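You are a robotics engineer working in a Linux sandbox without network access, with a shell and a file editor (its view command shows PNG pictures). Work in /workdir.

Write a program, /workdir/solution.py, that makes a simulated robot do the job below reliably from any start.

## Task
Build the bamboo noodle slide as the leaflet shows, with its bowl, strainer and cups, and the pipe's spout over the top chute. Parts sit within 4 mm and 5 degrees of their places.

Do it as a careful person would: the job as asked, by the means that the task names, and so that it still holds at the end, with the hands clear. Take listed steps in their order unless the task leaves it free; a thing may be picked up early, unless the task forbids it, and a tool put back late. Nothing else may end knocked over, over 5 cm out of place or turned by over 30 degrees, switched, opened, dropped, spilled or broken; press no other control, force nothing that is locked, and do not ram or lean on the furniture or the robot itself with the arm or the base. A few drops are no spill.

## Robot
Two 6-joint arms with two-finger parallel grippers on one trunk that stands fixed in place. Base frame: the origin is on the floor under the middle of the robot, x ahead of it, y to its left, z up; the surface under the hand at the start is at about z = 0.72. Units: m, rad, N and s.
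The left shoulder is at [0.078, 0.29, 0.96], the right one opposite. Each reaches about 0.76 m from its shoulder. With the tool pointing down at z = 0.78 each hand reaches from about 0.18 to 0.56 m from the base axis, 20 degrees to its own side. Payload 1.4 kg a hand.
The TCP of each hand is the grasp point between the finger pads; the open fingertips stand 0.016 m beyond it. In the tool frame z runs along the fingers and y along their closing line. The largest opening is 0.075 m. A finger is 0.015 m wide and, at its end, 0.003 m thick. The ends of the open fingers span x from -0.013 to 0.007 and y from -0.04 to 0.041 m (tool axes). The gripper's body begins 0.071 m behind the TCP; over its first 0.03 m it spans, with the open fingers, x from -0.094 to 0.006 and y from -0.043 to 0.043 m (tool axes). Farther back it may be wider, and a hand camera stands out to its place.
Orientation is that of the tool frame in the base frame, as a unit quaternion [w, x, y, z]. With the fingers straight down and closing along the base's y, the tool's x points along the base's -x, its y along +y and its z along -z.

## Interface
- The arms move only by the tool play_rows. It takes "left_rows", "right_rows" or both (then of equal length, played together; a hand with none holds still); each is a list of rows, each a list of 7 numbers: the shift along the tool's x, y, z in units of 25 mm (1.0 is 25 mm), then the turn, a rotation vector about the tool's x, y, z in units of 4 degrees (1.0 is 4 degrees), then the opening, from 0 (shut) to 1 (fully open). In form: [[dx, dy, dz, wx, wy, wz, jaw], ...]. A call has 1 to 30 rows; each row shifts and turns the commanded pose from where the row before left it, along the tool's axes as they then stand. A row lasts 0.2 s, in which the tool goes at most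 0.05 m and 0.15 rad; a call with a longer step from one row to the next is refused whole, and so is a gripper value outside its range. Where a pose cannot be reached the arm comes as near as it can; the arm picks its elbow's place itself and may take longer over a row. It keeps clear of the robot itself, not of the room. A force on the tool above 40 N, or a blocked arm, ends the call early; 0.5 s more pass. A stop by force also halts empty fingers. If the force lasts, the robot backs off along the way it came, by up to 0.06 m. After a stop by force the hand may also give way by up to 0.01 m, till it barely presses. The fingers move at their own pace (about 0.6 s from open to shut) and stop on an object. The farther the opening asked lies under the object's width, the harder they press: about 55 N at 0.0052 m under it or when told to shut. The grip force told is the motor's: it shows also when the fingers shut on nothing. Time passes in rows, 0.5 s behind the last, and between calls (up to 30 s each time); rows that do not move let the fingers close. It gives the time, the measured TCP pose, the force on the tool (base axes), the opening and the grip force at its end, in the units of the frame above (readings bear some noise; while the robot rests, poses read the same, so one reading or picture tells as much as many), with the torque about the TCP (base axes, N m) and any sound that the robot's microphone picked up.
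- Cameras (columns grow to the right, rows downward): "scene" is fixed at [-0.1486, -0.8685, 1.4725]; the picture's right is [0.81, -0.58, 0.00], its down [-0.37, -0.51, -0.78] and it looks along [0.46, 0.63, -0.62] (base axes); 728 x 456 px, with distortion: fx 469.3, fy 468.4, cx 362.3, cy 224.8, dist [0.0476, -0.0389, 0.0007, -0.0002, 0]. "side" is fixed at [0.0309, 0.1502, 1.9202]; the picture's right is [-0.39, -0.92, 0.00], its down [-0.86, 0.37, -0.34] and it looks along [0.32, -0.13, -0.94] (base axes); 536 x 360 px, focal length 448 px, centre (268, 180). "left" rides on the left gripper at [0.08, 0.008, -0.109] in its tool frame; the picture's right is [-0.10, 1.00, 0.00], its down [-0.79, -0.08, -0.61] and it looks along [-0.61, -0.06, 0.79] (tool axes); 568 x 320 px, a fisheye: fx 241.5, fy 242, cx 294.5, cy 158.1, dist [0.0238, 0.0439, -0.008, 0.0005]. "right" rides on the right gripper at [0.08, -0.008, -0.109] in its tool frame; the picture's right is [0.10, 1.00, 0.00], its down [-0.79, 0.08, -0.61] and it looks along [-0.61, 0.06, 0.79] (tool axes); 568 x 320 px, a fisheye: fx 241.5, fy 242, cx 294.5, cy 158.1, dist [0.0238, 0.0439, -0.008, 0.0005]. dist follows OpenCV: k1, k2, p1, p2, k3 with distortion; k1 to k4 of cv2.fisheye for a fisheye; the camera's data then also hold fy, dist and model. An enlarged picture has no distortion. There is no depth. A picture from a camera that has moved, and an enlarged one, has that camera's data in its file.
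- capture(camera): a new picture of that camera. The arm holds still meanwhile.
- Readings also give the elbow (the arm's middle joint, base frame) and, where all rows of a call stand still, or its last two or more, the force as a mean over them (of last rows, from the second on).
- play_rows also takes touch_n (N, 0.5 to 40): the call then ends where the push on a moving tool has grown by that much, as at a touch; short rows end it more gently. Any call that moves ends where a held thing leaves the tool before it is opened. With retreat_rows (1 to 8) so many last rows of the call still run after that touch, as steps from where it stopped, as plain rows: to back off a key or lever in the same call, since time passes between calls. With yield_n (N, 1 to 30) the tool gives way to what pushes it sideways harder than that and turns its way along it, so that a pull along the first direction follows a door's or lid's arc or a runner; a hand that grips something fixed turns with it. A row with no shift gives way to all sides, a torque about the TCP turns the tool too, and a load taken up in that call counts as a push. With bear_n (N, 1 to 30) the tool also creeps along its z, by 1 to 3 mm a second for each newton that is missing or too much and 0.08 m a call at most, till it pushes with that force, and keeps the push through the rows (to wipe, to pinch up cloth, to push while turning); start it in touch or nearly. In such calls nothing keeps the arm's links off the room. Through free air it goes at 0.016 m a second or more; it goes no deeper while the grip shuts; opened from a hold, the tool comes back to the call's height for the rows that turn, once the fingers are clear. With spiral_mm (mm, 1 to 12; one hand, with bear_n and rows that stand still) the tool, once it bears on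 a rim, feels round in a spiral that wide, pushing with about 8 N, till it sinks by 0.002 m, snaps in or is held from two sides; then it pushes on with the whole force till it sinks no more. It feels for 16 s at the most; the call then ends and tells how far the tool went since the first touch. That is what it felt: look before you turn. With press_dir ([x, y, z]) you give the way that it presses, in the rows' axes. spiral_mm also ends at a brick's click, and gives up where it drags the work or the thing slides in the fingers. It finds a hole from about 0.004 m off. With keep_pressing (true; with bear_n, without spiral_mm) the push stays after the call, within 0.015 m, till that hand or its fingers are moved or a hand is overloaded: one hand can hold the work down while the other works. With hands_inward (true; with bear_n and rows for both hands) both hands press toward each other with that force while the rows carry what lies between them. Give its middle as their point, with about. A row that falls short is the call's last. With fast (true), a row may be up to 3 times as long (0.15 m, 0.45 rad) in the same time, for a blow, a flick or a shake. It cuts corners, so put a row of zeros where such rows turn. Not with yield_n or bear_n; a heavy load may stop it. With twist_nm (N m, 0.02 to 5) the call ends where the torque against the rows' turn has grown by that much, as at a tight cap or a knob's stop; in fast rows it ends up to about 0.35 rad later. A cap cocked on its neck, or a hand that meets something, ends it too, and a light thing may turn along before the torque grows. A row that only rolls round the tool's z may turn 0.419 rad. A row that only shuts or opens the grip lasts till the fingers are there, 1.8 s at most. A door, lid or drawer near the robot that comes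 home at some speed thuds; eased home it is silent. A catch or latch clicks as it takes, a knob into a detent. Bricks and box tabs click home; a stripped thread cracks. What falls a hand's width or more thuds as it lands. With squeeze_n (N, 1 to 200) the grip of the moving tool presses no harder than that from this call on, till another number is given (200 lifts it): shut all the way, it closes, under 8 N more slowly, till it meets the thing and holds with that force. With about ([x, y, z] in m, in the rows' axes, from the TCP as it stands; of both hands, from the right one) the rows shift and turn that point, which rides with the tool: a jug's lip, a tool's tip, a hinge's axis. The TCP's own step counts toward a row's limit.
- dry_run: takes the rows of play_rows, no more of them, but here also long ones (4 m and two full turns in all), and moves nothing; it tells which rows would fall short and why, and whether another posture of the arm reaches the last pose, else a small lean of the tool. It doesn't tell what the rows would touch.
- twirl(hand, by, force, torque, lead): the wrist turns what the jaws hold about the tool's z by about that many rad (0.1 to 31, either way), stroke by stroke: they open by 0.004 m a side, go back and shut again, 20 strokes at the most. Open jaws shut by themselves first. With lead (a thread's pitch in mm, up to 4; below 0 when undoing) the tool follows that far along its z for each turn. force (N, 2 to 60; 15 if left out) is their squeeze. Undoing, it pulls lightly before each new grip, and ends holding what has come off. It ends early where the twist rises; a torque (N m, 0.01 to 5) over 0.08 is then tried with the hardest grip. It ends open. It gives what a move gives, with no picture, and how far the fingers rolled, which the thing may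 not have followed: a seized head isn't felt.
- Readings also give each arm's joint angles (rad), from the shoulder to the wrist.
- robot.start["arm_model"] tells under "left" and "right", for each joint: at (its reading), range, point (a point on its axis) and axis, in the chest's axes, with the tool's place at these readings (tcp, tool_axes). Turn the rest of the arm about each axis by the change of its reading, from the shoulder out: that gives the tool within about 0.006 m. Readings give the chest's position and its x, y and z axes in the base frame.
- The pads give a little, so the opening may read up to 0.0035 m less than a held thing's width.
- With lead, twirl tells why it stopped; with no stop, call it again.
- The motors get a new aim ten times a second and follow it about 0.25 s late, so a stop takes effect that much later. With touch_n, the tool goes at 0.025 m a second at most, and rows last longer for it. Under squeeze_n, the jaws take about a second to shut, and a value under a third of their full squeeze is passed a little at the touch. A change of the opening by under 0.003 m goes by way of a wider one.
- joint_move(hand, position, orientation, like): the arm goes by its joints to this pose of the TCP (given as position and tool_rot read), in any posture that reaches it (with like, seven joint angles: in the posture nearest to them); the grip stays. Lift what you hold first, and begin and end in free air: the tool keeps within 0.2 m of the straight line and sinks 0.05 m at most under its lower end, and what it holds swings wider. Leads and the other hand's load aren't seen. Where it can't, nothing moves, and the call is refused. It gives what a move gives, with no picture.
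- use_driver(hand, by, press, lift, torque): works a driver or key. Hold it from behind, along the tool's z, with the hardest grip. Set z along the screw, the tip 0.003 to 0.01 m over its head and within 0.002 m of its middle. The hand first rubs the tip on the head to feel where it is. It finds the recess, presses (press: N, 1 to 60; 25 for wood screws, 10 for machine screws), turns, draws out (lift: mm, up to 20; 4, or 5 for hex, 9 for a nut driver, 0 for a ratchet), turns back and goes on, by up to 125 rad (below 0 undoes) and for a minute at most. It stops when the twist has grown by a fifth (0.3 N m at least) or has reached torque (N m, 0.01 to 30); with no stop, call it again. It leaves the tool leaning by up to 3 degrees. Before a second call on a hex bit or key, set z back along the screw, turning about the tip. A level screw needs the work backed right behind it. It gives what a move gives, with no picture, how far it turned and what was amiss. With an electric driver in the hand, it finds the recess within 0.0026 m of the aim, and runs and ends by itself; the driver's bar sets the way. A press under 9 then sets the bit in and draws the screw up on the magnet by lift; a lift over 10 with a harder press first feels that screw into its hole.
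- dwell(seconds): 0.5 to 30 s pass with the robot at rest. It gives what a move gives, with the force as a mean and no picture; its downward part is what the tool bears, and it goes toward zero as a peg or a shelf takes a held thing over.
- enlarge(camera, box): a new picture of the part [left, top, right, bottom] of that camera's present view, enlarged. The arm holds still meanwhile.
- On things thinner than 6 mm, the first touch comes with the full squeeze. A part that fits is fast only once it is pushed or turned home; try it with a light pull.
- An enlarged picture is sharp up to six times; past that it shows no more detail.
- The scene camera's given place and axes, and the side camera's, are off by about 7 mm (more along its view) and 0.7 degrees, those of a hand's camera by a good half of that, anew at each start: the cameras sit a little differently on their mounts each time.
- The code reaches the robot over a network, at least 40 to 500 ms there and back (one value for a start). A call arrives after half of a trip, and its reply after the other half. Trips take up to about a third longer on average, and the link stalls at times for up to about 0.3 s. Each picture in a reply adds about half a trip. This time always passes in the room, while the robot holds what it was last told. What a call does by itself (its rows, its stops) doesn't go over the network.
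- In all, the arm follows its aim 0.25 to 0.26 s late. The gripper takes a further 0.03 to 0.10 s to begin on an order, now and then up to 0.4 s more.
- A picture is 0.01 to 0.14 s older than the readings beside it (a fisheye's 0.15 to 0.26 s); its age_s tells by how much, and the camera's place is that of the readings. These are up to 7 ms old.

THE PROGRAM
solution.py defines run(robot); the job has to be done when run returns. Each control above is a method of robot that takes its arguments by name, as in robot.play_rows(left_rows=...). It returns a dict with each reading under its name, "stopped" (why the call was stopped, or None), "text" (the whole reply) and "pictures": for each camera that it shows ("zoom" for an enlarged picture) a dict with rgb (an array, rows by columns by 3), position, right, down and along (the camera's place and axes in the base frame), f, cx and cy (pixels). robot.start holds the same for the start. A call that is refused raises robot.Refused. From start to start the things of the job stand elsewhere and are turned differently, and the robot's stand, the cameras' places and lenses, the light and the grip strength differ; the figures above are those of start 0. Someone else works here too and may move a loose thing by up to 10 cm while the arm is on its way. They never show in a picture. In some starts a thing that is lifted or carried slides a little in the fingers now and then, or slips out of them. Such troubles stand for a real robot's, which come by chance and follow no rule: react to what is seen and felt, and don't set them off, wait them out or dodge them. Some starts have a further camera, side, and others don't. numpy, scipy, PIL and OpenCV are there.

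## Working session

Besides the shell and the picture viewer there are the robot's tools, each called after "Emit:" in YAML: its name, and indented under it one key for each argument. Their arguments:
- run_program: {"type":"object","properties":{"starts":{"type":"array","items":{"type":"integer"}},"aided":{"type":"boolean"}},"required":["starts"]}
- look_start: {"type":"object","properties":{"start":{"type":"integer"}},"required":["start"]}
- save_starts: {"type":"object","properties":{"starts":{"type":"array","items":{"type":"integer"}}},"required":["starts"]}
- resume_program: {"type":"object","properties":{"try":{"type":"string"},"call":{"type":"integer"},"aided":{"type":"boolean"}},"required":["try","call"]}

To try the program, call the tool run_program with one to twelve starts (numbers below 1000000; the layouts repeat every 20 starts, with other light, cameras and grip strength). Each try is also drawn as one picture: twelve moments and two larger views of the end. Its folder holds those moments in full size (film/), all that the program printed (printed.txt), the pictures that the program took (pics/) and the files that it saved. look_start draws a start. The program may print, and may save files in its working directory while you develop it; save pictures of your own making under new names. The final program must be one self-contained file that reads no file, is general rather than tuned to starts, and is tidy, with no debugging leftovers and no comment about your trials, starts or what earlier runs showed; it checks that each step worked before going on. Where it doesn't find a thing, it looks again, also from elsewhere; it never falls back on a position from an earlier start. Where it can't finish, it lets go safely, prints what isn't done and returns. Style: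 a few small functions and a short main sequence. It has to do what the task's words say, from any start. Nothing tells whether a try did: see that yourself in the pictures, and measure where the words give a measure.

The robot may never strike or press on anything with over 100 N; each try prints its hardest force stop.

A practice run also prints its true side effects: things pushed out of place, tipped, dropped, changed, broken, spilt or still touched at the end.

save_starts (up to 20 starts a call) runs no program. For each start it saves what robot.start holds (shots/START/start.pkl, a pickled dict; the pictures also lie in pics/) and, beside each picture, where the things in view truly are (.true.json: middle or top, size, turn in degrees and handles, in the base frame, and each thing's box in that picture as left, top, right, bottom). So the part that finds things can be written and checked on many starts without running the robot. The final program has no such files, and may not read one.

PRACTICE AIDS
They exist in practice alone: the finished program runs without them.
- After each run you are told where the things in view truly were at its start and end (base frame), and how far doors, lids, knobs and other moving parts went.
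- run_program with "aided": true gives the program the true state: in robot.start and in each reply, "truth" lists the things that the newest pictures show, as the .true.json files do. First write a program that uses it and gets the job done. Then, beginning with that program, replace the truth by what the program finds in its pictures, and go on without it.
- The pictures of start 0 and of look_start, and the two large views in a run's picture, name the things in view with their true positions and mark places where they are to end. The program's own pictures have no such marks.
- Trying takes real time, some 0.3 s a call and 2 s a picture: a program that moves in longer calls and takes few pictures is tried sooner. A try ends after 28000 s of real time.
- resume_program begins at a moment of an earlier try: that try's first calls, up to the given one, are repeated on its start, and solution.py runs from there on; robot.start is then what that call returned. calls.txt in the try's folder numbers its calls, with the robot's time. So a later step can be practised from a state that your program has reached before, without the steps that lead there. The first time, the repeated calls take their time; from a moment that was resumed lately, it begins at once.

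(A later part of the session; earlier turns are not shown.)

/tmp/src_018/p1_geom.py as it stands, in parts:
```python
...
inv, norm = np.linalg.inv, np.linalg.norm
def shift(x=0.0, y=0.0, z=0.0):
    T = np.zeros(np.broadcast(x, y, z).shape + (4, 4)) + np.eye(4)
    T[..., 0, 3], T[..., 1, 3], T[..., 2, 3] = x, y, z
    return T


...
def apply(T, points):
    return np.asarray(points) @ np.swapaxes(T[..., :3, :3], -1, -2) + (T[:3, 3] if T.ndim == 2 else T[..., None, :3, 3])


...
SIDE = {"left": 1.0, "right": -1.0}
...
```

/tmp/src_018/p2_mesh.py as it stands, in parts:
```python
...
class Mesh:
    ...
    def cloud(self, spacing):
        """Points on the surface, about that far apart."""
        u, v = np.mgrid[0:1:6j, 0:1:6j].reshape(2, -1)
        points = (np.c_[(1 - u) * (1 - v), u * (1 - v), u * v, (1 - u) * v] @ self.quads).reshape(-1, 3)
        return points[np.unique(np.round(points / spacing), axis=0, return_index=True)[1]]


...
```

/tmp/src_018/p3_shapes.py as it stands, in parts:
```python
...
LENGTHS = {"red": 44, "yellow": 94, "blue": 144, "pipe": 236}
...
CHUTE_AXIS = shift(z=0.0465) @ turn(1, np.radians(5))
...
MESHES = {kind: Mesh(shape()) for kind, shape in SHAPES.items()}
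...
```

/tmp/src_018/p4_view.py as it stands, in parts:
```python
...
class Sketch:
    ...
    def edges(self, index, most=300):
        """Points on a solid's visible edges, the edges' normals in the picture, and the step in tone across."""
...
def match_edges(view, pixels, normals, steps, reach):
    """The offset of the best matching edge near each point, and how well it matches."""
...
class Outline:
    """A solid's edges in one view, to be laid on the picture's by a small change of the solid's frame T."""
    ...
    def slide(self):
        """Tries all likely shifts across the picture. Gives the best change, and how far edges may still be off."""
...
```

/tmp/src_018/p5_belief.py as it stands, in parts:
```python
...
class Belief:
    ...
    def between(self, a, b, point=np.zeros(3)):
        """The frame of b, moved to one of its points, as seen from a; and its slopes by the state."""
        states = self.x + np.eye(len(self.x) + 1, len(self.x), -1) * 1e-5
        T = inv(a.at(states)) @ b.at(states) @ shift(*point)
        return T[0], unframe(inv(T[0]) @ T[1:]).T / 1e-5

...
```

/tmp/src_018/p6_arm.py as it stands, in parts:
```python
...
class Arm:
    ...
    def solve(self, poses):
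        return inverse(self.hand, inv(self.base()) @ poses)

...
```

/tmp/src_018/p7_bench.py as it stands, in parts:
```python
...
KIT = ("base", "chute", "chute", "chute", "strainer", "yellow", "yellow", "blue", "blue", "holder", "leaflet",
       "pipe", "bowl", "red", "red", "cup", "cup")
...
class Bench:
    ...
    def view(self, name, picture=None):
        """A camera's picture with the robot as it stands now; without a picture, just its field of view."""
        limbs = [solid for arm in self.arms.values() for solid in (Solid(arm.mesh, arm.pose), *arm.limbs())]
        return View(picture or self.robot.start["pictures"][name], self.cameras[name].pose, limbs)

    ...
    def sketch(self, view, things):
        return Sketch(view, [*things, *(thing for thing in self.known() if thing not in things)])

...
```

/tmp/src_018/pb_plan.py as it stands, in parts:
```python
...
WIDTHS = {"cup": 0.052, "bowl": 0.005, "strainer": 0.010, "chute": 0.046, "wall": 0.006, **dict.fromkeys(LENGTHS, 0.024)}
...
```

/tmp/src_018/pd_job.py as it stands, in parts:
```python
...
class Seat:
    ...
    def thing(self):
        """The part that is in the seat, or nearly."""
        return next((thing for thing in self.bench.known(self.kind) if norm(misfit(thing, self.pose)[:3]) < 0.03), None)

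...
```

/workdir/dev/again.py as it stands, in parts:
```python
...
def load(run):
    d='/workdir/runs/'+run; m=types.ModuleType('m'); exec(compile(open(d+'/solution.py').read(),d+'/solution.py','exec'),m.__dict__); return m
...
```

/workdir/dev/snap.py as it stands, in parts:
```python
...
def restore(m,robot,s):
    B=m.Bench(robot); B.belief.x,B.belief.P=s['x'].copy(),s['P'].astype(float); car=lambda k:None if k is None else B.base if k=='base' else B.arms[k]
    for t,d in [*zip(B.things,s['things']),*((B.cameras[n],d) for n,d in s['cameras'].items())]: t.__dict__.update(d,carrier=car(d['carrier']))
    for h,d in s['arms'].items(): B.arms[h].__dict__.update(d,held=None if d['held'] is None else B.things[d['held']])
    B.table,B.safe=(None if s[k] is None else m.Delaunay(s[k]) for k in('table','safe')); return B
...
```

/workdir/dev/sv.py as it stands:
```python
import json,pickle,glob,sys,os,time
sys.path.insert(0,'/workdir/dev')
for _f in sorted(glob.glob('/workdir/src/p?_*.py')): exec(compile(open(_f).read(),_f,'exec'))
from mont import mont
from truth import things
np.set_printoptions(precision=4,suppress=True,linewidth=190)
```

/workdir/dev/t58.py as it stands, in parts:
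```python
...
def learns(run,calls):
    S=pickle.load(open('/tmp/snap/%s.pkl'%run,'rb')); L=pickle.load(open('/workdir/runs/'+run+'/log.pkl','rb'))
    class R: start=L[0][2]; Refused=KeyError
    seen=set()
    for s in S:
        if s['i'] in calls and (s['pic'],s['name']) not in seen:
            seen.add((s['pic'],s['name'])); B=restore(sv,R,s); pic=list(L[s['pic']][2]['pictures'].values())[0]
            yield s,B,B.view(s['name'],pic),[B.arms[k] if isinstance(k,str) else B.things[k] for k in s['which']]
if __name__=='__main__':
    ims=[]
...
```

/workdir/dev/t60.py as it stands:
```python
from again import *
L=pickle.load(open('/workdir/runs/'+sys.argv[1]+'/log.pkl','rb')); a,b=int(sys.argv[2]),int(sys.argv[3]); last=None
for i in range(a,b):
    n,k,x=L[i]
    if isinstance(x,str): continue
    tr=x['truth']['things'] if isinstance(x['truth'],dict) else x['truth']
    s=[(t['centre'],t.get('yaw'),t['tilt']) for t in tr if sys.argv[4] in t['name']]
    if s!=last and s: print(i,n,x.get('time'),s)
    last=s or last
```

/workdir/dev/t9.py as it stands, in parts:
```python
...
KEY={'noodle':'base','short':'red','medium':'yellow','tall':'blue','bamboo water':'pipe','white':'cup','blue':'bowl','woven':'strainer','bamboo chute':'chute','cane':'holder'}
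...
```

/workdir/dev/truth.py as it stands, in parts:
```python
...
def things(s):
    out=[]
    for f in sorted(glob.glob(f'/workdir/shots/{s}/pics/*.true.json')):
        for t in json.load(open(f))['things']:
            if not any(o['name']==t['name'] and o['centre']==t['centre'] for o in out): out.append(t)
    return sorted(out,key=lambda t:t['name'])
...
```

```bash
cd /workdir; grep -v " see " runs/018_start202/notes.txt | awk '$1>=160 && $1<=200' | cut -c1-135; echo; grep -v " see " runs/018_start211/notes.txt | awk '$1>=110 && $1<=160' | cut -c1-135; cd dev; python t60.py 018_start217 28 70 cup | cut -c1-150; grep cup ../runs/018_start209/notes.txt | awk '$1>=30 && $1<=72' | grep " see "; cat /tmp/s214.txt /tmp/s209.txt
```

```text
163 318s in hand red 2 5 0.6 0.62 0.49 0.18 0.17 0.616
163 318s slid [0.9 -0.3 -1.7 | -0.8 0.4 0.9]
165 321s ran up red [0.0 1.3 26.8 | 0.2 -0.2 0.0] [0. 0.]
166 324s lowered red [0.6 -1.4 7.8 | -0.1 -0.0 0.0] [-1.8 -0.4  1.9]
167 326s pressed red [0.1 -0.6 -1.3 | -0.0 0.1 -0.0] [-0.7  0.7  3.4]
168 326s seen down red [0.3 0.2 -0.6 | 0.5 -0.5 0.0]
171 329s released red [0.1 -0.1 0.4 | 0.6 -0.3 -0.0]
175 329s move red right 1.87 red [0.4 0.7 41.1 | 74.8 -134.9 18.8] True
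181 344s at grasp [0.3 -1.0 -1.0 | 0.0 0.0 0.2]
182 344s gap 0.0227
184 347s in hand red 1 5 0.6 0.59 0.46 0.33 0.29 0.6
184 347s slid [0.1 -1.6 0.2 | -0.8 -3.1 -0.8]
187 354s in hand red 1 5 0.7 0.47 0.54 0.38 0.32 0.703
187 354s slid [-0.4 -0.1 0.0 | 0.4 -2.0 1.0]
189 357s ran up red [-0.8 -1.1 26.6 | -0.2 0.0 0.0] [0. 0.]
190 360s lowered red [-1.3 0.4 13.1 | 0.1 0.1 0.0] [-1.3  1.4  5.6]
191 366s stirred red [-1.2 -1.0 12.3 | -0.2 0.2 0.0] [-3.  -0.1  0.5]
192 369s pressed red [1.0 -0.7 10.4 | 0.6 -1.9 -0.0] [-6.4  1.8  9.3]
193 369s seen down red [-1.6 -1.4 10.7 | 0.5 -2.0 0.0]
196 372s in hand red 1 5 0.71 0.67 0.65 0.34 0.36 0.707
196 372s slid [-0.1 0.1 0.0 | -0.1 -0.2 0.1]
198 375s ran up red [1.8 0.4 28.0 | 0.2 0.1 0.0] [0. 0.]
199 378s lowered red [-0.4 -0.7 13.0 | 0.0 -0.5 0.0] [-0.9 -0.4  5.1]
200 384s stirred red [-0.3 -1.7 12.8 | -0.2 0.0 0.0] [-2.5  0.9  0.4]

110 230s move strainer right 3.33 strainer [23.9 -38.8 40.2 | 44.9 -166.2 -3.1] True
116 249s at grasp [-0.0 -0.1 -0.2 | -0.1 0.1 0.1]
117 250s gap 0.0128
121 253s in hand strainer 3 5 0.59 0.59 0.58 0.47 0.26 0.595
121 253s slid [0.0 -1.5 0.5 | 4.0 4.4 13.5]
126 260s in hand strainer 3 5 0.75 0.71 0.67 0.43 0.25 0.747
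126 260s slid [-0.5 1.1 -0.8 | 0.7 0.7 -0.5]
128 264s ran up strainer [-0.2 -4.1 15.5 | -0.6 -0.1 0.0] [0. 0.]
130 268s ran up strainer [0.5 -0.4 16.4 | -0.3 -0.3 0.0] [0.1 1.6]
131 270s lowered strainer [0.2 0.3 10.5 | -0.2 -0.2 -0.0] [ 0.  -0.9  7.7]
132 272s pressed strainer [0.1 -0.3 9.9 | -0.2 -0.2 0.0] [ 1.5 -1.1  7.4]
135 272s seen down strainer [1.8 -1.7 10.3 | -0.7 -0.4 0.0]
140 276s in hand strainer 3 6 0.49 0.46 0.42 0.41 0.24 0.492
140 276s slid [0.3 -1.2 2.2 | -1.3 -1.1 -1.1]
142 280s ran up strainer [-0.1 -1.2 17.8 | 0.1 0.0 0.0] [0. 0.]
143 283s lowered strainer [-0.6 -0.2 9.3 | 0.1 0.1 -0.0] [ 1.7 -0.5  6. ]
144 285s pressed strainer [-0.7 -0.4 8.9 | 0.1 0.1 0.0] [ 1.7 -1.   7.1]
147 285s seen down strainer [0.2 -1.2 9.3 | 0.1 -0.0 0.0]
152 289s in hand strainer 3 5 0.52 0.48 0.41 0.4 0.23 0.521
152 289s slid [-0.7 0.0 0.5 | -0.0 0.3 -0.3]
154 293s ran up strainer [-0.3 -0.9 17.8 | 0.1 -0.1 -0.0] [0. 0.]
155 296s lowered strainer [-0.8 -0.9 8.4 | 0.0 -0.0 -0.0] [-0.7 -0.8  4.4]
156 298s pressed strainer [-0.8 -0.8 8.4 | 0.1 -0.0 -0.0] [-6.2  0.2  6.4]
159 298s seen down strainer [-0.8 -0.4 9.0 | 0.3 -0.3 0.0]
28 play_rows 65.6 [([0.27, 0.212, 0.745], -74.0, 0), ([0.232, 0.054, 0.745], 137.0, 0)]
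34 play_rows 123.4 [([0.27, 0.212, 0.745], -74.0, 0), ([0.269, -0.018, 0.745], 146.0, 0)]
48 play_rows 160.2 [([0.269, 0.211, 0.745], -74.0, 0), ([0.269, -0.018, 0.745], 146.0, 0)]
49 play_rows 163.0 [([0.269, 0.211, 0.786], -74.0, 0), ([0.269, -0.018, 0.745], 146.0, 0)]
52 play_rows 168.9 [([0.443, 0.174, 0.806], -151.0, 2), ([0.269, -0.018, 0.745], 146.0, 0)]
57 play_rows 173.4 [([0.444, 0.175, 0.78], -150.0, 0), ([0.269, -0.018, 0.745], 146.0, 0)]
59 play_rows 176.4 [([0.443, 0.176, 0.776], -151.0, 0), ([0.269, -0.018, 0.745], 146.0, 0)]
61 play_rows 178.8 [([0.443, 0.177, 0.763], -151.0, 0), ([0.269, -0.018, 0.745], 146.0, 0)]
32 129s    see left cup 0.70
34 133s    see left cup 0.33
34 133s    see left cup 0.32
43 146s    see left cup 0.73
45 150s    see left cup 0.33
45 150s    see left cup 0.33
54 169s    see left cup 0.75
56 173s    see left cup 0.28
56 173s    see left cup 0.31
65 193s    see left cup 0.60
67 197s    see left cup 0.36
71 205s    see left cup 0.41
71 205s    see left cup 0.39
71 205s    see left cup 0.41
71 205s    see left cup 0.39
71 205s    see left cup 0.31
71 205s    see left cup 0.37
71 205s    see left cup 0.33
71 205s    see left cup 0.32
71 205s    see left cup 0.24
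71 205s    see left cup 0.23
71 205s    see left cup 0.41
Setback: the cup is not where it was
Setback: the cup is not where it was
Setback: the cup is not where it was
The slide is built.
018_start209 838 598 215.4850778579712
```

```bash
cd /workdir/dev; (OMP_NUM_THREADS=1 python snap.py 018_start202 018_start211 > /tmp/s202.txt 2>&1 &); OMP_NUM_THREADS=1 python t58.py 018_start209:32,34,71; cat /tmp/s214.txt
```

```text
(no output)
```

View /tmp/v.png

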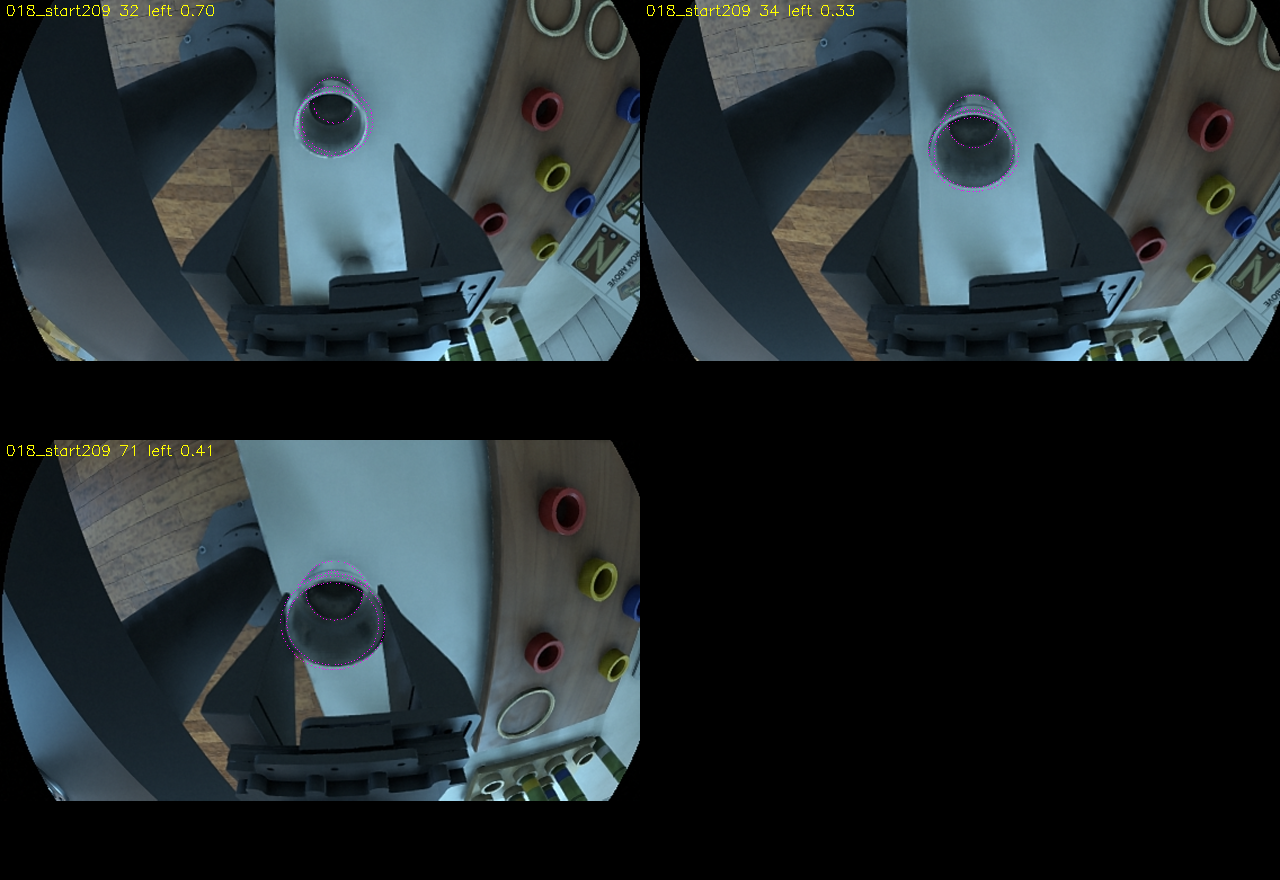

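```bash
cd /workdir; for r in runs/01[578]_*; do grep -B3 "is not where it was" $r/notes.txt | grep -E " see |SETB" | tail -12 | sed "s|^|$(basename $r) |" | cut -c1-90; done | head -70; cat /tmp/s214.txt; ls /tmp/snap | grep 018
```

```text
015_start20 32 121s    see left cup 0.55
015_start20 34 125s    see left cup 0.05
015_start20 34 125s    see left cup 0.09
015_start20 34 125s SETBACK the cup is not where it was
015_start21 32 125s    see left cup 0.18
015_start21 32 125s    see left cup 0.17
015_start21 32 125s SETBACK the cup is not where it was
015_start27 209 405s    see left chute 0.27
015_start27 209 405s    see left chute 0.26
015_start27 209 405s SETBACK the chute is not where it was
015_start28 110 259s    see left cup 0.14
015_start28 110 259s    see left cup 0.17
015_start28 110 259s SETBACK the cup is not where it was
017_start102 425 831s    see right chute 0.01
017_start102 425 831s    see right chute 0.25
017_start102 425 831s SETBACK the chute is not where it was
017_start104 149 371s    see left red 0.21
017_start104 149 371s    see left red 0.23
017_start104 149 371s SETBACK the red is not where it was
017_start110 55 194s    see left cup 0.29
017_start110 55 194s    see left cup 0.28
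017_start110 55 194s SETBACK the cup is not where it was
017_start115 29 118s    see right cup 0.58
017_start115 31 122s    see right cup 0.11
017_start115 31 122s    see right cup 0.17
017_start115 31 122s SETBACK the cup is not where it was
017_start117 683 1157s    see left pipe 0.21
017_start117 683 1157s    see left pipe 0.19
017_start117 683 1157s SETBACK the pipe is not where it was
017_start117 717 1194s    see right pipe 0.32
017_start117 717 1194s    see right pipe 0.30
017_start117 717 1194s SETBACK the pipe is not where it was
017_start119 89 224s    see right bowl 0.13
017_start119 89 224s    see right bowl 0.11
017_start119 89 224s SETBACK the bowl is not where it was
018_start203 57 165s    see left cup 0.18
018_start203 57 165s    see left cup 0.20
018_start203 57 165s SETBACK the cup is not where it was
018_start208 454 882s    see left chute 0.24
018_start208 454 882s    see left chute 0.26
018_start208 454 882s SETBACK the chute is not where it was
018_start209 32 129s    see left cup 0.70
018_start209 34 133s    see left cup 0.33
018_start209 34 133s    see left cup 0.32
018_start209 34 133s SETBACK the cup is not where it was
018_start209 43 146s    see left cup 0.73
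018_start209 45 150s    see left cup 0.33
018_start209 45 150s    see left cup 0.33
018_start209 45 150s SETBACK the cup is not where it was
018_start209 54 169s    see left cup 0.75
018_start209 56 173s    see left cup 0.28
018_start209 56 173s    see left cup 0.31
018_start209 56 173s SETBACK the cup is not where it was
018_start214 651 1131s    see right chute 0.08
018_start214 651 1131s    see right chute 0.15
018_start214 651 1131s SETBACK the chute is not where it was
018_start214 663 1158s    see left chute 0.21
018_start214 663 1158s    see left chute 0.21
018_start214 663 1158s SETBACK the chute is not where it was
018_start214 743 1374s    see right chute 0.26
018_start214 743 1374s    see right chute 0.27
018_start214 743 1374s SETBACK the chute is not where it was
018_start217 33 120s    see left cup 0.62
018_start217 35 123s    see left cup 0.11
018_start217 35 123s    see left cup 0.16
018_start217 35 123s SETBACK the cup is not where it was
018_start217 73 223s    see right cup 0.36
018_start217 75 227s    see right cup 0.29
018_start217 75 227s    see right cup 0.28
018_start217 75 227s SETBACK the cup is not where it was
018_start209.pkl
```

```bash
cd /workdir/dev; for i in $(seq 50); do [ -f /tmp/snap/018_start214.pkl ] && break; sleep 10; done; cat /tmp/s214.txt | tail -1; OMP_NUM_THREADS=1 python t58.py 018_start214:233,235,237,250,255,258
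```

```text
018_start214 1221 806 510.29513692855835
```

View /tmp/v.png

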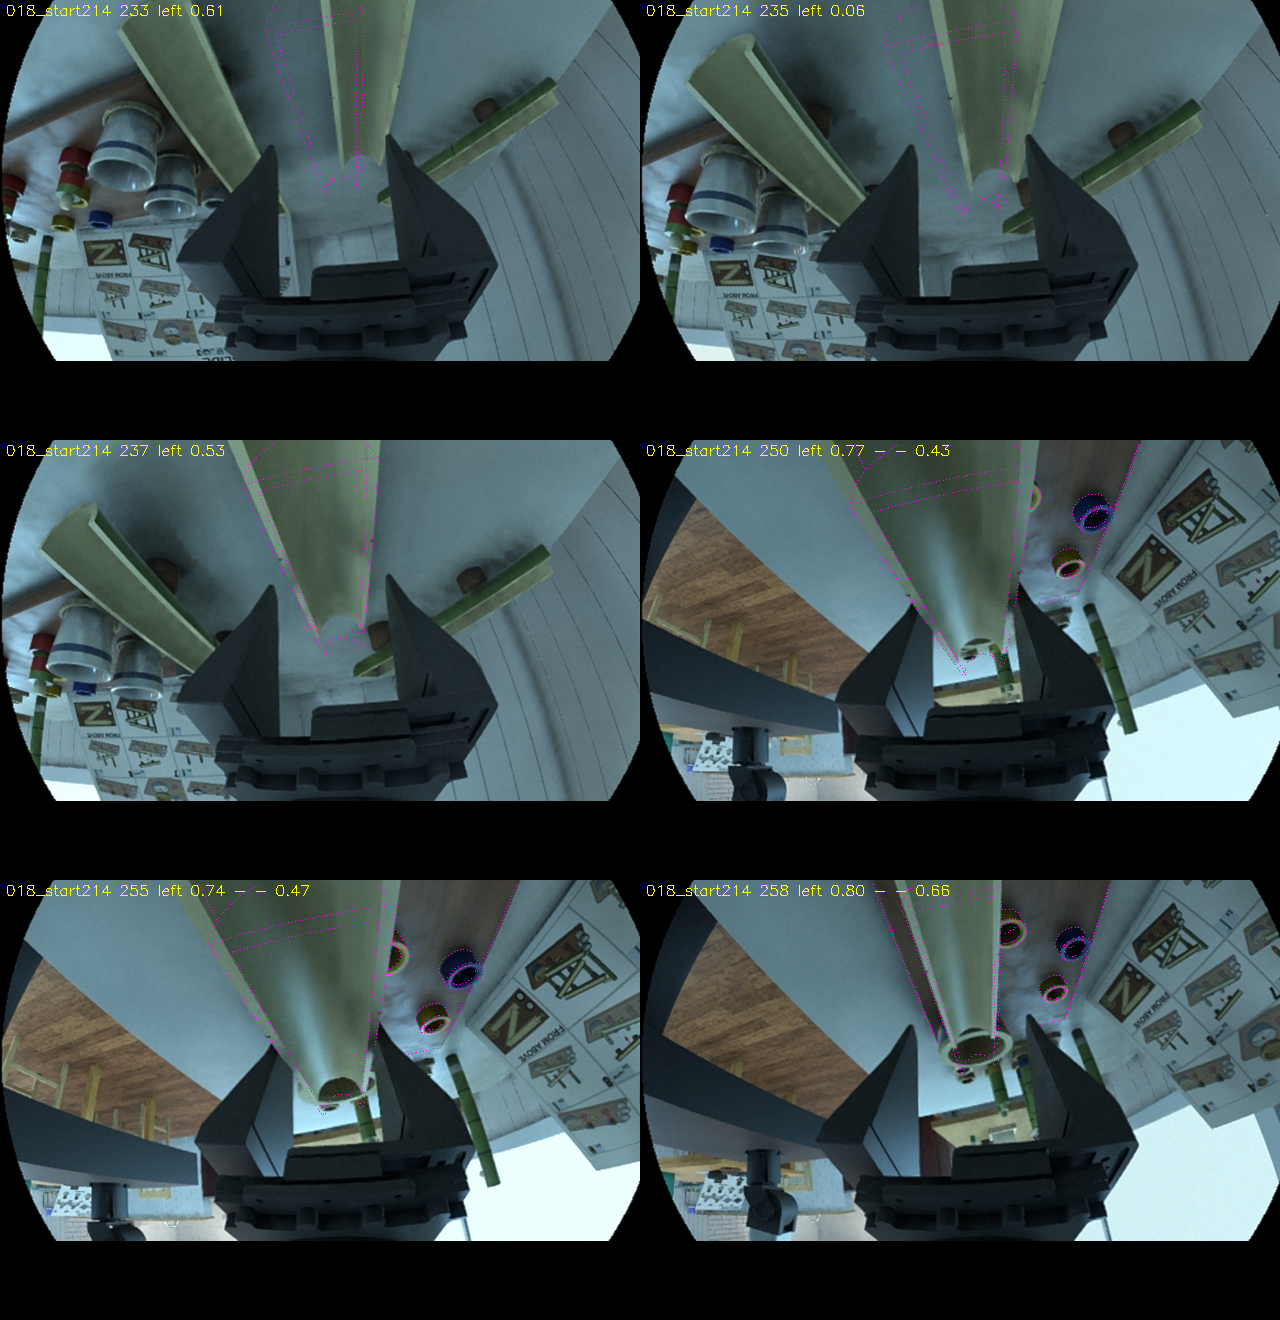

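```bash
cd /workdir/dev; cat sv.py; cat t9.py | head -20; cat again.py; cat t59.py; tail -2 /tmp/s202.txt
```

```text
import json,pickle,glob,sys,os,time
sys.path.insert(0,'/workdir/dev')
for _f in sorted(glob.glob('/workdir/src/p?_*.py')): exec(compile(open(_f).read(),_f,'exec'))
from mont import mont
from truth import things
np.set_printoptions(precision=4,suppress=True,linewidth=190)
from sv import *
KEY={'noodle':'base','short':'red','medium':'yellow','tall':'blue','bamboo water':'pipe','white':'cup','blue':'bowl','woven':'strainer','bamboo chute':'chute','cane':'holder'}
def true_poses(ts):
    out=[]
    for t in ts:
        m=[v for k,v in KEY.items() if t['name'].startswith(k)]
        if not m: continue
        m=m[0]; T=shift(*t['centre'][:2],t['foot_top_z'][0])@turn(2,np.radians(t['yaw']))
        if m=='pipe': T=T@shift(-.0225)
        if t['tilt']>60: T=shift(*t['centre'])@turn(2,np.radians(t['yaw']))@turn(0,np.pi/2*(-1 if t['yaw']==4 else 1))@shift(z=-.028)
        out.append((m,T))
    return out
class Dummy:
    Refused=KeyError
    def __init__(s,n): s.start=pickle.load(open(f'/workdir/shots/{n}/start.pkl','rb'))
def synth(view,solids):
    sk=Sketch(view,solids); return np.clip(sk.colour[sk.faces],0,255).astype('u1')[:,:,::-1].copy()
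def overlay(view,solids,k=1,which=None):
    im=cv2.resize(view.picture['rgb'][:,:,::-1],None,fx=k,fy=k,interpolation=cv2.INTER_CUBIC); sk=Sketch(view,solids)
    for i in range(len(solids)):
"""again(run, n): replays a run with its own solution.py up to (not incl.) call n; gives module, bench, frames' locals, log."""
import pickle, sys, types, numpy as np, cv2, time
from mont import mont
np.set_printoptions(precision=4,suppress=True,linewidth=190)
class Replay:
    class Refused(Exception): pass
    def __init__(s,d,n): s.log=pickle.load(open(d+'/log.pkl','rb')); s.start=s.log[0][2]; s.i=0; s.n=n
    def __getattr__(s,name):
        if name.startswith('__'): raise AttributeError
        def call(**k):
            if s.i+1>=min(s.n,len(s.log)): raise EOFError
            s.i+=1
            n,kk,r=s.log[s.i]; assert n==name,(s.i,n,name)
            if isinstance(r,str): raise s.Refused(r)
            return r
        return call
def load(run):
    d='/workdir/runs/'+run; m=types.ModuleType('m'); exec(compile(open(d+'/solution.py').read(),d+'/solution.py','exec'),m.__dict__); return m
def again(run,n,patch=None):
    m=load(run); r=Replay('/workdir/runs/'+run,n); m.note=lambda *a:None; loc={}
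    if patch: patch(m,r)
    try: m.main(r)
    except EOFError:
        tb=sys.exc_info()[2]
        while tb: loc.update(tb.tb_frame.f_locals); tb=tb.tb_next
    return m,loc.get('bench'),loc,r
def truth(r,i=None):
    for k in range(r.i if i is None else i,-1,-1):
        x=r.log[k][2]
        if isinstance(x,dict) and 'truth' in x: return x['truth']['things'] if isinstance(x['truth'],dict) else x['truth']
def overlay(m,view,solids,k=1,n=None):
    im=cv2.resize(view.picture['rgb'][:,:,::-1],None,fx=k,fy=k,interpolation=cv2.INTER_CUBIC); sk=m.Sketch(view,solids)
    for i in range(n or len(solids)):
        p,_,s=sk.edges(i,3000)
        for u in view.project(m.apply(solids[i].pose,p)): cv2.circle(im,tuple(np.round((u+.5)*k-.5).astype(int)),int(k>=3),(255,0,255),-1)
    return im
"""belief vs truth for one kind over calls: RUN kind name a b"""
from t58 import *
run,kind,name,a,b=sys.argv[1:6]; run='017_start'+run if len(run)==3 else run
L=pickle.load(open('/workdir/runs/'+run+'/log.pkl','rb'))
for s,B,view,ths in learns(run,range(int(a),int(b))):
    for t,sh,T in zip(ths,s['shares'],s['after']):
        if getattr(t,'kind',0)==kind:
            tr=L[s['pic']][2]['truth']; tr=tr['things'] if isinstance(tr,dict) else tr; tr=[x for x in tr if name in x['name']]
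            print(s['i'],s['name'],sh and round(float(sh),2),T[:3,3],'yaw %.0f tilt %.0f'%(np.degrees(yaw_of(T)),np.degrees(np.arccos(min(T[2,2],1)))),[(x['centre'],x['yaw'],x['tilt']) for x in tr])
The slide is built.
018_start202 839 592 127.27387833595276
```

```bash
cd /workdir/dev; cat > t61.py <<'E'
"""data set for the share measure: positives and displaced negatives -> /tmp/ds/RUN.pkl"""
from t58 import *
os.makedirs('/tmp/ds',exist_ok=True)
def detail(o):
    change, reach = o.slide()
    last = max(1.6, 0.8 * o.per_mm)
    for reach in np.geomspace(max(reach, 1.5 * last), last, 5 + int(reach > 3 * last) * 2):
        pixels, full = o.slopes(change)
        slopes = (full * o.normals).sum(-1)
        offsets, merit = match_edges(o.view, pixels, o.normals, o.steps, reach)
        offsets, trust = offsets + change @ slopes, np.minimum(merit / 0.4, 1) ** 2
        trust = trust * min(1, 40 / (trust.sum() + 1e-9)) / (0.5 + 0.2 * o.per_mm) ** 2
        for _ in range(4):
            weighted = slopes * trust / (1 + (3 * (offsets - change @ slopes) / reach) ** 2)
            H, h = weighted @ slopes.T, weighted @ offsets
            change = np.linalg.solve(np.eye(6) + o.spread @ H, o.spread @ h)
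    return dict(merit=merit.astype('f2'),res=((offsets - change @ slopes)/last).astype('f2'),size=norm(o.steps,axis=1).astype('f2'),cos=(slopes[:3]/norm(full[:3],axis=-1)).astype('f2'),
                maha=change@np.linalg.pinv(o.spread+1e-10*np.eye(6))@change,per_mm=o.per_mm,change=change,spread=np.sqrt(np.diag(o.spread)))
def one(B,name,view,thing):
    points,normals,steps=B.sketch(view,[thing]).edges(0)
    if len(points)<25: return None
    T,J=B.belief.between(B.cameras[name],thing,points.mean(0))
    return detail(Outline(view,T,J@B.belief.P@J.T,points-points.mean(0),normals,steps))
if __name__=='__main__':
  for run in sys.argv[1:]:
    S=pickle.load(open('/tmp/snap/%s.pkl'%run,'rb')); L=pickle.load(open('/workdir/runs/'+run+'/log.pkl','rb')); rng=np.random.default_rng(0); out=[]
    class R: start=L[0][2]; Refused=KeyError
    last={}
    for s in S:
        for k,T in zip(s['which'],s['after']):
            if not isinstance(k,str) and KIT[k] in WIDTHS and not (KIT[k] in LENGTHS and s['things'][k]['carrier']=='base' and s['which'][-1]!=k): last[s['pic'],k]=s,T
    for (pi,k),(s,T) in last.items():
        kind=KIT[k]; x=L[pi][2]
        if 'truth' not in x: continue
        tr=x['truth']['things'] if isinstance(x['truth'],dict) else x['truth']
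        pts=apply(T,MESHES[kind].cloud(.005)); c=(pts.max(0)+pts.min(0))/2
        ds=[norm(c-t['centre']) for t in tr if any(t['name'].startswith(a) and b==kind for a,b in KEY.items())]
        d=min(ds,default=9)
        B=restore(sv,R,s); thing=B.things[k]; view=B.view(s['name'],list(x['pictures'].values())[0]); car=s['things'][k]['carrier']
        meta=dict(run=run,i=pi,cam=s['name'],zoom=L[pi][0]=='enlarge',kind=kind,car=car,d=d)
        r=one(B,s['name'],view,thing)
        if r is None: continue
        out.append(dict(meta,label='pos' if d<(.03 if kind=='pipe' else .009) else 'real',**r))
        if out[-1]['label']!='pos': continue
        off=thing.offset.copy(); P=thing.pose
        a=rng.uniform(0,7); ways=[('neg',shift(*rng.uniform(.025,.1)*np.array([np.cos(a),np.sin(a)]))@P)]
        if kind=='chute': ways.append(('axial',P@CHUTE_AXIS@shift(rng.choice([-1,1])*rng.uniform(.015,.09))@inv(CHUTE_AXIS)))
        if kind in LENGTHS and car in SIDE: ways.append(('axial',P@shift(z=rng.choice([-1,1])*rng.uniform(.01,.04))))
        for label,Q in ways:
            thing.offset=off@inv(P)@Q; r=one(B,s['name'],view,thing)
            if r: out.append(dict(meta,label=label,moved=norm(Q[:3,3]-P[:3,3]),**r))
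    pickle.dump(out,open('/tmp/ds/%s.pkl'%run,'wb')); print(run,len(out),flush=True)
E
export OMP_NUM_THREADS=1; time python t61.py 018_start209; (python t61.py 018_start214 018_start202 017_start102 017_start107 017_start111 015_start20 015_start21 015_start26 > /tmp/a.txt 2>&1 &);  (python t61.py 017_start112 017_start113 017_start115 017_start117 017_start118 015_start27 015_start28 015_start38 015_start54 > /tmp/b.txt 2>&1 &); python t58.py 018_start202:189,193,196,211; tail -1 /tmp/s202.txt
```

```text
018_start209 605
018_start202 839 592 127.27387833595276
real	0m17.263s
user	0m16.656s
sys	0m0.482s
```

View /tmp/v.png

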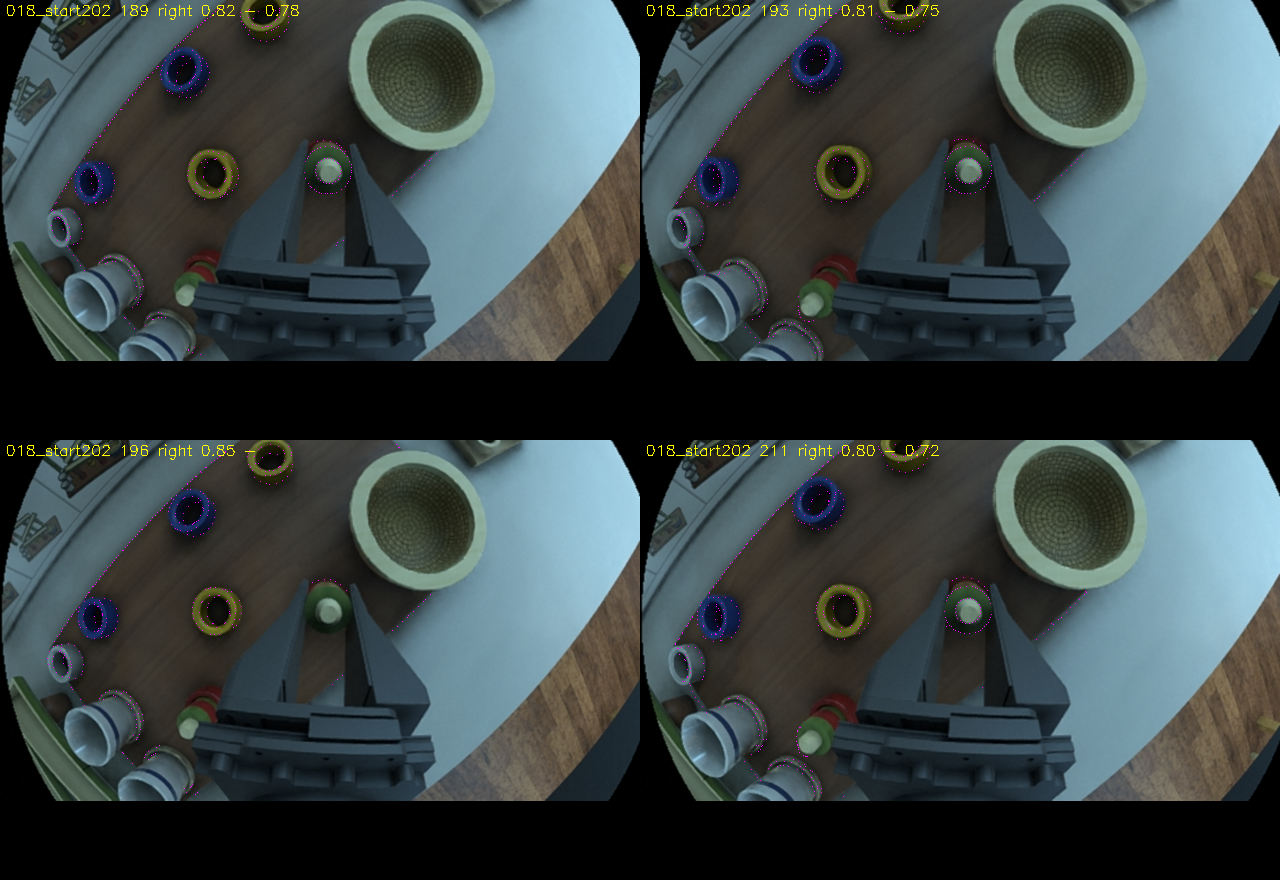

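```bash
cd /workdir/dev; export OMP_NUM_THREADS=1; python t59.py 018_start202 red short 180 200 | uniq -w 9 | cut -c1-150; python t59.py 018_start202 red short 221 232 | uniq -w 9 | cut -c1-150; sleep 60; tail -1 /tmp/s202.txt;  python t59.py 018_start211 strainer woven 112 148 | uniq -w 9 | cut -c1-150; python t58.py 018_start211:121,135
```

```text
180 right 0.9 [ 0.2832 -0.2608  0.72  ] yaw -0 tilt 0 [([0.431, -0.066, 0.766], -73.0, 0), ([0.281, -0.257, 0.748], -55.0, 0)]
184 right 0.6 [ 0.2839 -0.2603  0.7614] yaw 0 tilt 3 [([0.431, -0.066, 0.766], -73.0, 0), ([0.281, -0.259, 0.789], -56.0, 0)]
187 right None [ 0.4367 -0.068   0.739 ] yaw -88 tilt 0 [([0.431, -0.066, 0.766], -73.0, 0), ([0.435, -0.196, 0.807], 21.0, 4)]
189 right None [ 0.4368 -0.0682  0.739 ] yaw -88 tilt 0 [([0.431, -0.066, 0.766], -73.0, 0), ([0.436, -0.196, 0.794], 22.0, 6)]
193 right None [ 0.4379 -0.0697  0.739 ] yaw -88 tilt 0 [([0.431, -0.066, 0.766], -73.0, 0), ([0.435, -0.194, 0.779], 23.0, 8)]
196 right None [ 0.4377 -0.0699  0.739 ] yaw -88 tilt 0 [([0.431, -0.066, 0.766], -73.0, 0), ([0.436, -0.194, 0.804], 23.0, 8)]
198 right None [ 0.4375 -0.0695  0.739 ] yaw -88 tilt 0 [([0.431, -0.066, 0.766], -73.0, 0), ([0.438, -0.199, 0.796], 22.0, 6)]
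228 right 0.67 [ 0.4086 -0.4018  0.7628] yaw -24 tilt 0 [([0.431, -0.066, 0.766], -73.0, 0), ([0.404, -0.4, 0.791], 146.0, 7)]
228 scene 0.78 [ 0.4085 -0.3982  0.7656] yaw -26 tilt 5 [([0.431, -0.066, 0.766], -73.0, 0), ([0.404, -0.4, 0.791], 146.0, 7)]
228 left 0.61 [ 0.4091 -0.3992  0.764 ] yaw -25 tilt 5 [([0.431, -0.066, 0.766], -73.0, 0), ([0.404, -0.4, 0.791], 146.0, 7)]
230 right 0.61 [ 0.4079 -0.4007  0.7337] yaw -24 tilt 0 [([0.431, -0.066, 0.766], -73.0, 0), ([0.404, -0.4, 0.761], 146.0, 2)]
018_start211 946 592 152.8780860900879
113 right 0.8 [ 0.3275 -0.3023  0.7194] yaw -4 tilt 0 [([0.322, -0.3, 0.737], 91.0, 0)]
115 right 0.77 [ 0.3278 -0.3019  0.7191] yaw -4 tilt 0 [([0.322, -0.3, 0.737], 91.0, 0)]
121 right 0.65 [ 0.3327 -0.3036  0.7538] yaw -17 tilt 8 [([0.328, -0.299, 0.772], 81.0, 8)]
121 side 0.66 [ 0.3346 -0.3047  0.7545] yaw -17 tilt 8 [([0.328, -0.299, 0.772], 81.0, 8)]
121 scene 0.47 [ 0.3348 -0.3046  0.7545] yaw -17 tilt 8 [([0.328, -0.299, 0.772], 81.0, 8)]
128 right 0.69 [ 0.4814 -0.2458  0.7705] yaw -92 tilt 1 [([0.475, -0.243, 0.787], 20.0, 1)]
130 right 0.69 [ 0.485  -0.2466  0.7714] yaw -92 tilt 0 [([0.478, -0.244, 0.788], 20.0, 1)]
133 right 0.67 [ 0.4849 -0.2467  0.7644] yaw -92 tilt 1 [([0.477, -0.245, 0.781], 20.0, 1)]
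135 side 0.72 [ 0.4838 -0.2477  0.7651] yaw -92 tilt 1 [([0.477, -0.245, 0.781], 20.0, 1)]
135 left 0.83 [ 0.4838 -0.2478  0.7653] yaw -92 tilt 1 [([0.477, -0.245, 0.781], 20.0, 1)]
142 right 0.46 [ 0.4844 -0.2459  0.7728] yaw -93 tilt 0 [([0.478, -0.243, 0.79], 19.0, 2)]
145 right 0.57 [ 0.4847 -0.2455  0.7638] yaw -92 tilt 1 [([0.478, -0.244, 0.781], 19.0, 2)]
147 side 0.49 [ 0.4853 -0.246   0.7633] yaw -92 tilt 1 [([0.478, -0.244, 0.781], 19.0, 2)]
147 left 0.43 [ 0.4843 -0.246   0.7643] yaw -92 tilt 0 [([0.478, -0.244, 0.781], 19.0, 2)]
```

View /tmp/v.png

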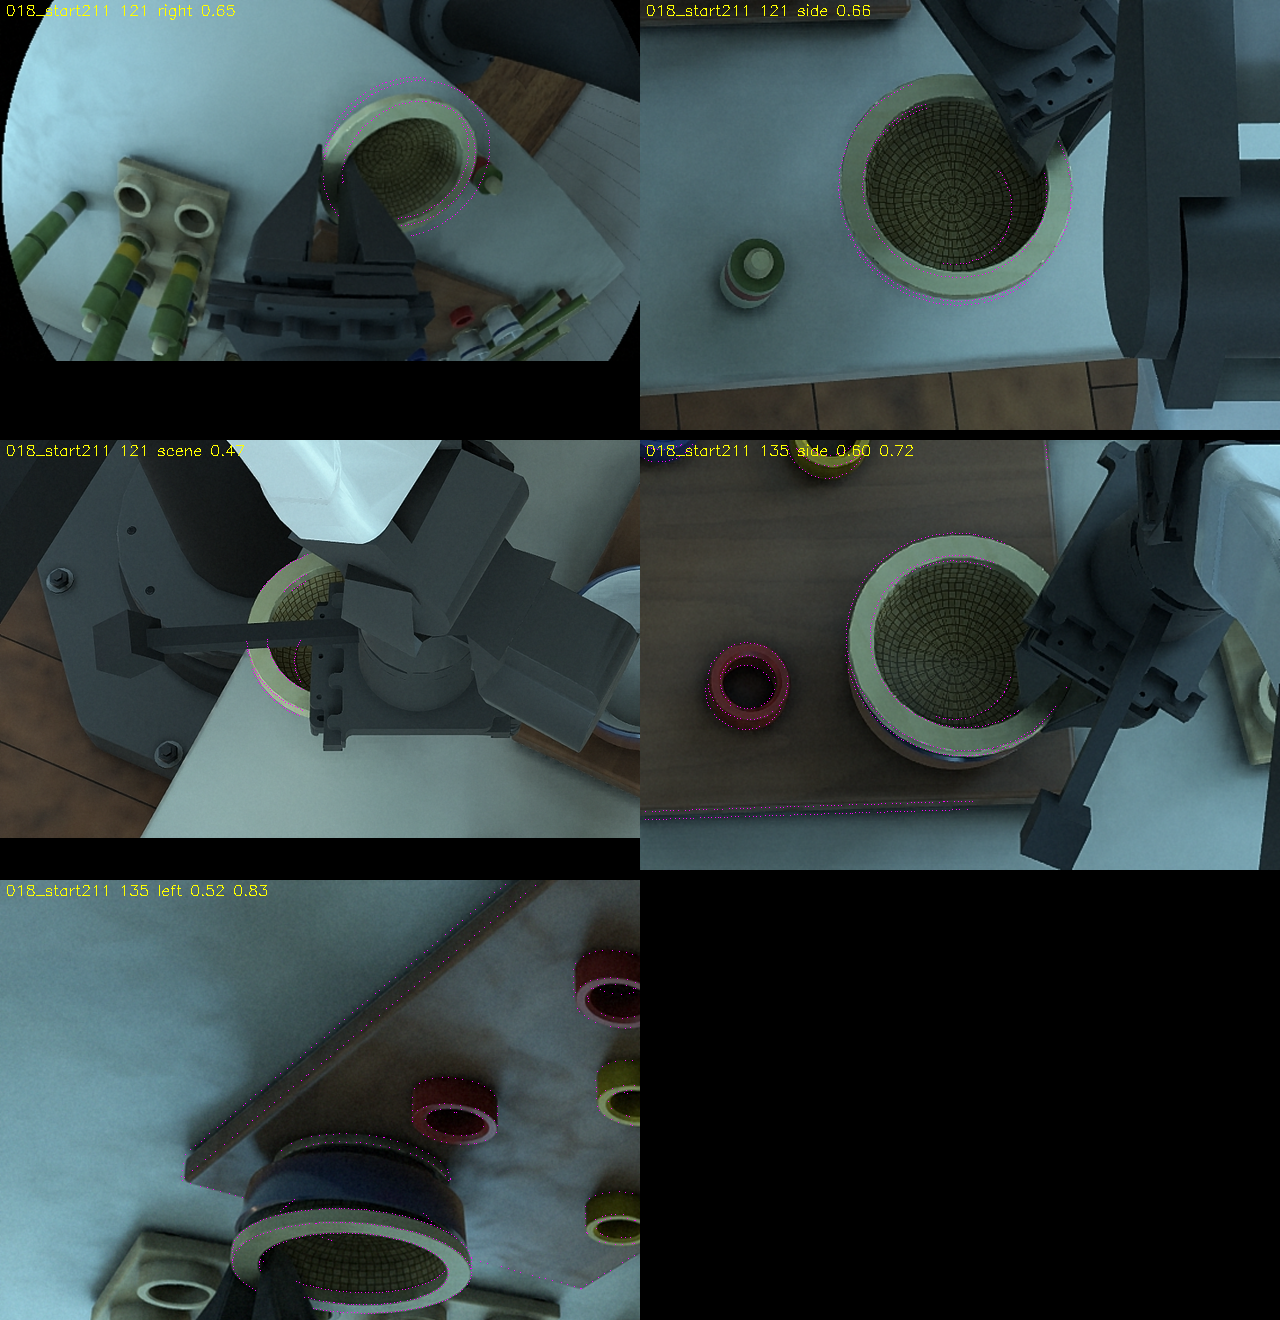

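```bash
cd /workdir/dev; cat > t62.py <<'E'
import glob,re,numpy as np,collections
np.set_printoptions(precision=1,suppress=True,linewidth=170)
D=collections.defaultdict(list)
for f in glob.glob('/workdir/runs/01[78]_*/notes.txt'):
    for l in open(f):
        m=re.search(r'in hand (\w+) (\d)',l)
        if m: kind,n=m[1],int(m[2])
        if ' move ' in l: wall=' wall ' in l
        m=re.search(r'slid \[(.*)\]',l)
        if m: D['wall' if wall and kind=='chute' else kind,n>1].append(list(map(float,m[1].replace('|','').split())))
for k,v in sorted(D.items()): v=np.abs(v); print(k,len(v),np.median(v,0),np.percentile(v,90,axis=0),v.max(0))
E
python t62.py; cat /tmp/a.txt /tmp/b.txt
```

```text
('blue', True) 112 [0.3 0.3 0.6 0.3 0.2 0.3] [0.9 1.4 2.  0.8 0.5 1. ] [2.2 2.5 3.2 1.4 1.  2.3]
('bowl', True) 55 [0.4 0.7 0.6 1.2 0.5 3.4] [4.  1.6 2.  2.5 1.5 8.6] [ 8.1  2.4  4.1  3.5  2.5 12. ]
('chute', True) 139 [0.5 0.3 0.4 0.2 0.1 0.2] [1.7 1.2 1.2 1.1 0.5 0.9] [5.7 5.9 5.7 8.4 6.3 9.9]
('cup', False) 11 [0.8 0.4 0.8 1.  1.1 0.3] [1.3 1.2 2.9 1.9 1.9 0.5] [1.3 1.3 3.  2.2 3.2 0.5]
('cup', True) 85 [0.4 0.4 0.6 0.6 0.8 0.3] [1.4 1.6 2.  1.3 1.5 1. ] [5.1 2.9 5.9 2.2 2.8 2.1]
('pipe', True) 89 [0.5 0.3 0.6 0.5 0.2 0.3] [1.7 1.7 1.3 1.7 0.7 1. ] [13.2  4.7 15.5  3.2  2.   1.9]
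('red', False) 24 [0.1 0.1 0.2 0.2 0.4 0.2] [0.9 1.2 0.6 0.5 1.1 0.9] [1.9 1.7 2.9 0.8 3.1 1.1]
('red', True) 80 [0.6 0.3 0.6 0.2 0.3 0.3] [1.3 0.9 1.7 0.6 0.8 0.8] [4.2 2.7 2.7 1.1 4.9 1.4]
('strainer', True) 54 [0.3 0.6 0.6 0.7 0.3 1.1] [1.  1.9 1.3 2.3 1.4 5. ] [ 4.4  3.3  2.8  4.   4.5 13.5]
('wall', True) 31 [0.7 0.4 0.7 0.6 0.2 0.4] [2.4 6.5 1.7 4.9 0.5 4.4] [4.8 9.2 2.3 6.3 0.9 5.1]
('yellow', True) 99 [0.5 0.2 0.7 0.2 0.2 0.3] [1.2 1.2 1.5 0.6 0.6 0.9] [4.1 2.4 8.6 1.  1.7 1.8]
018_start214 703
018_start202 670
017_start102 371
017_start107 406
017_start111 870
015_start20 392
017_start112 663
017_start113 747
017_start115 616
017_start117 647
017_start118 639
```

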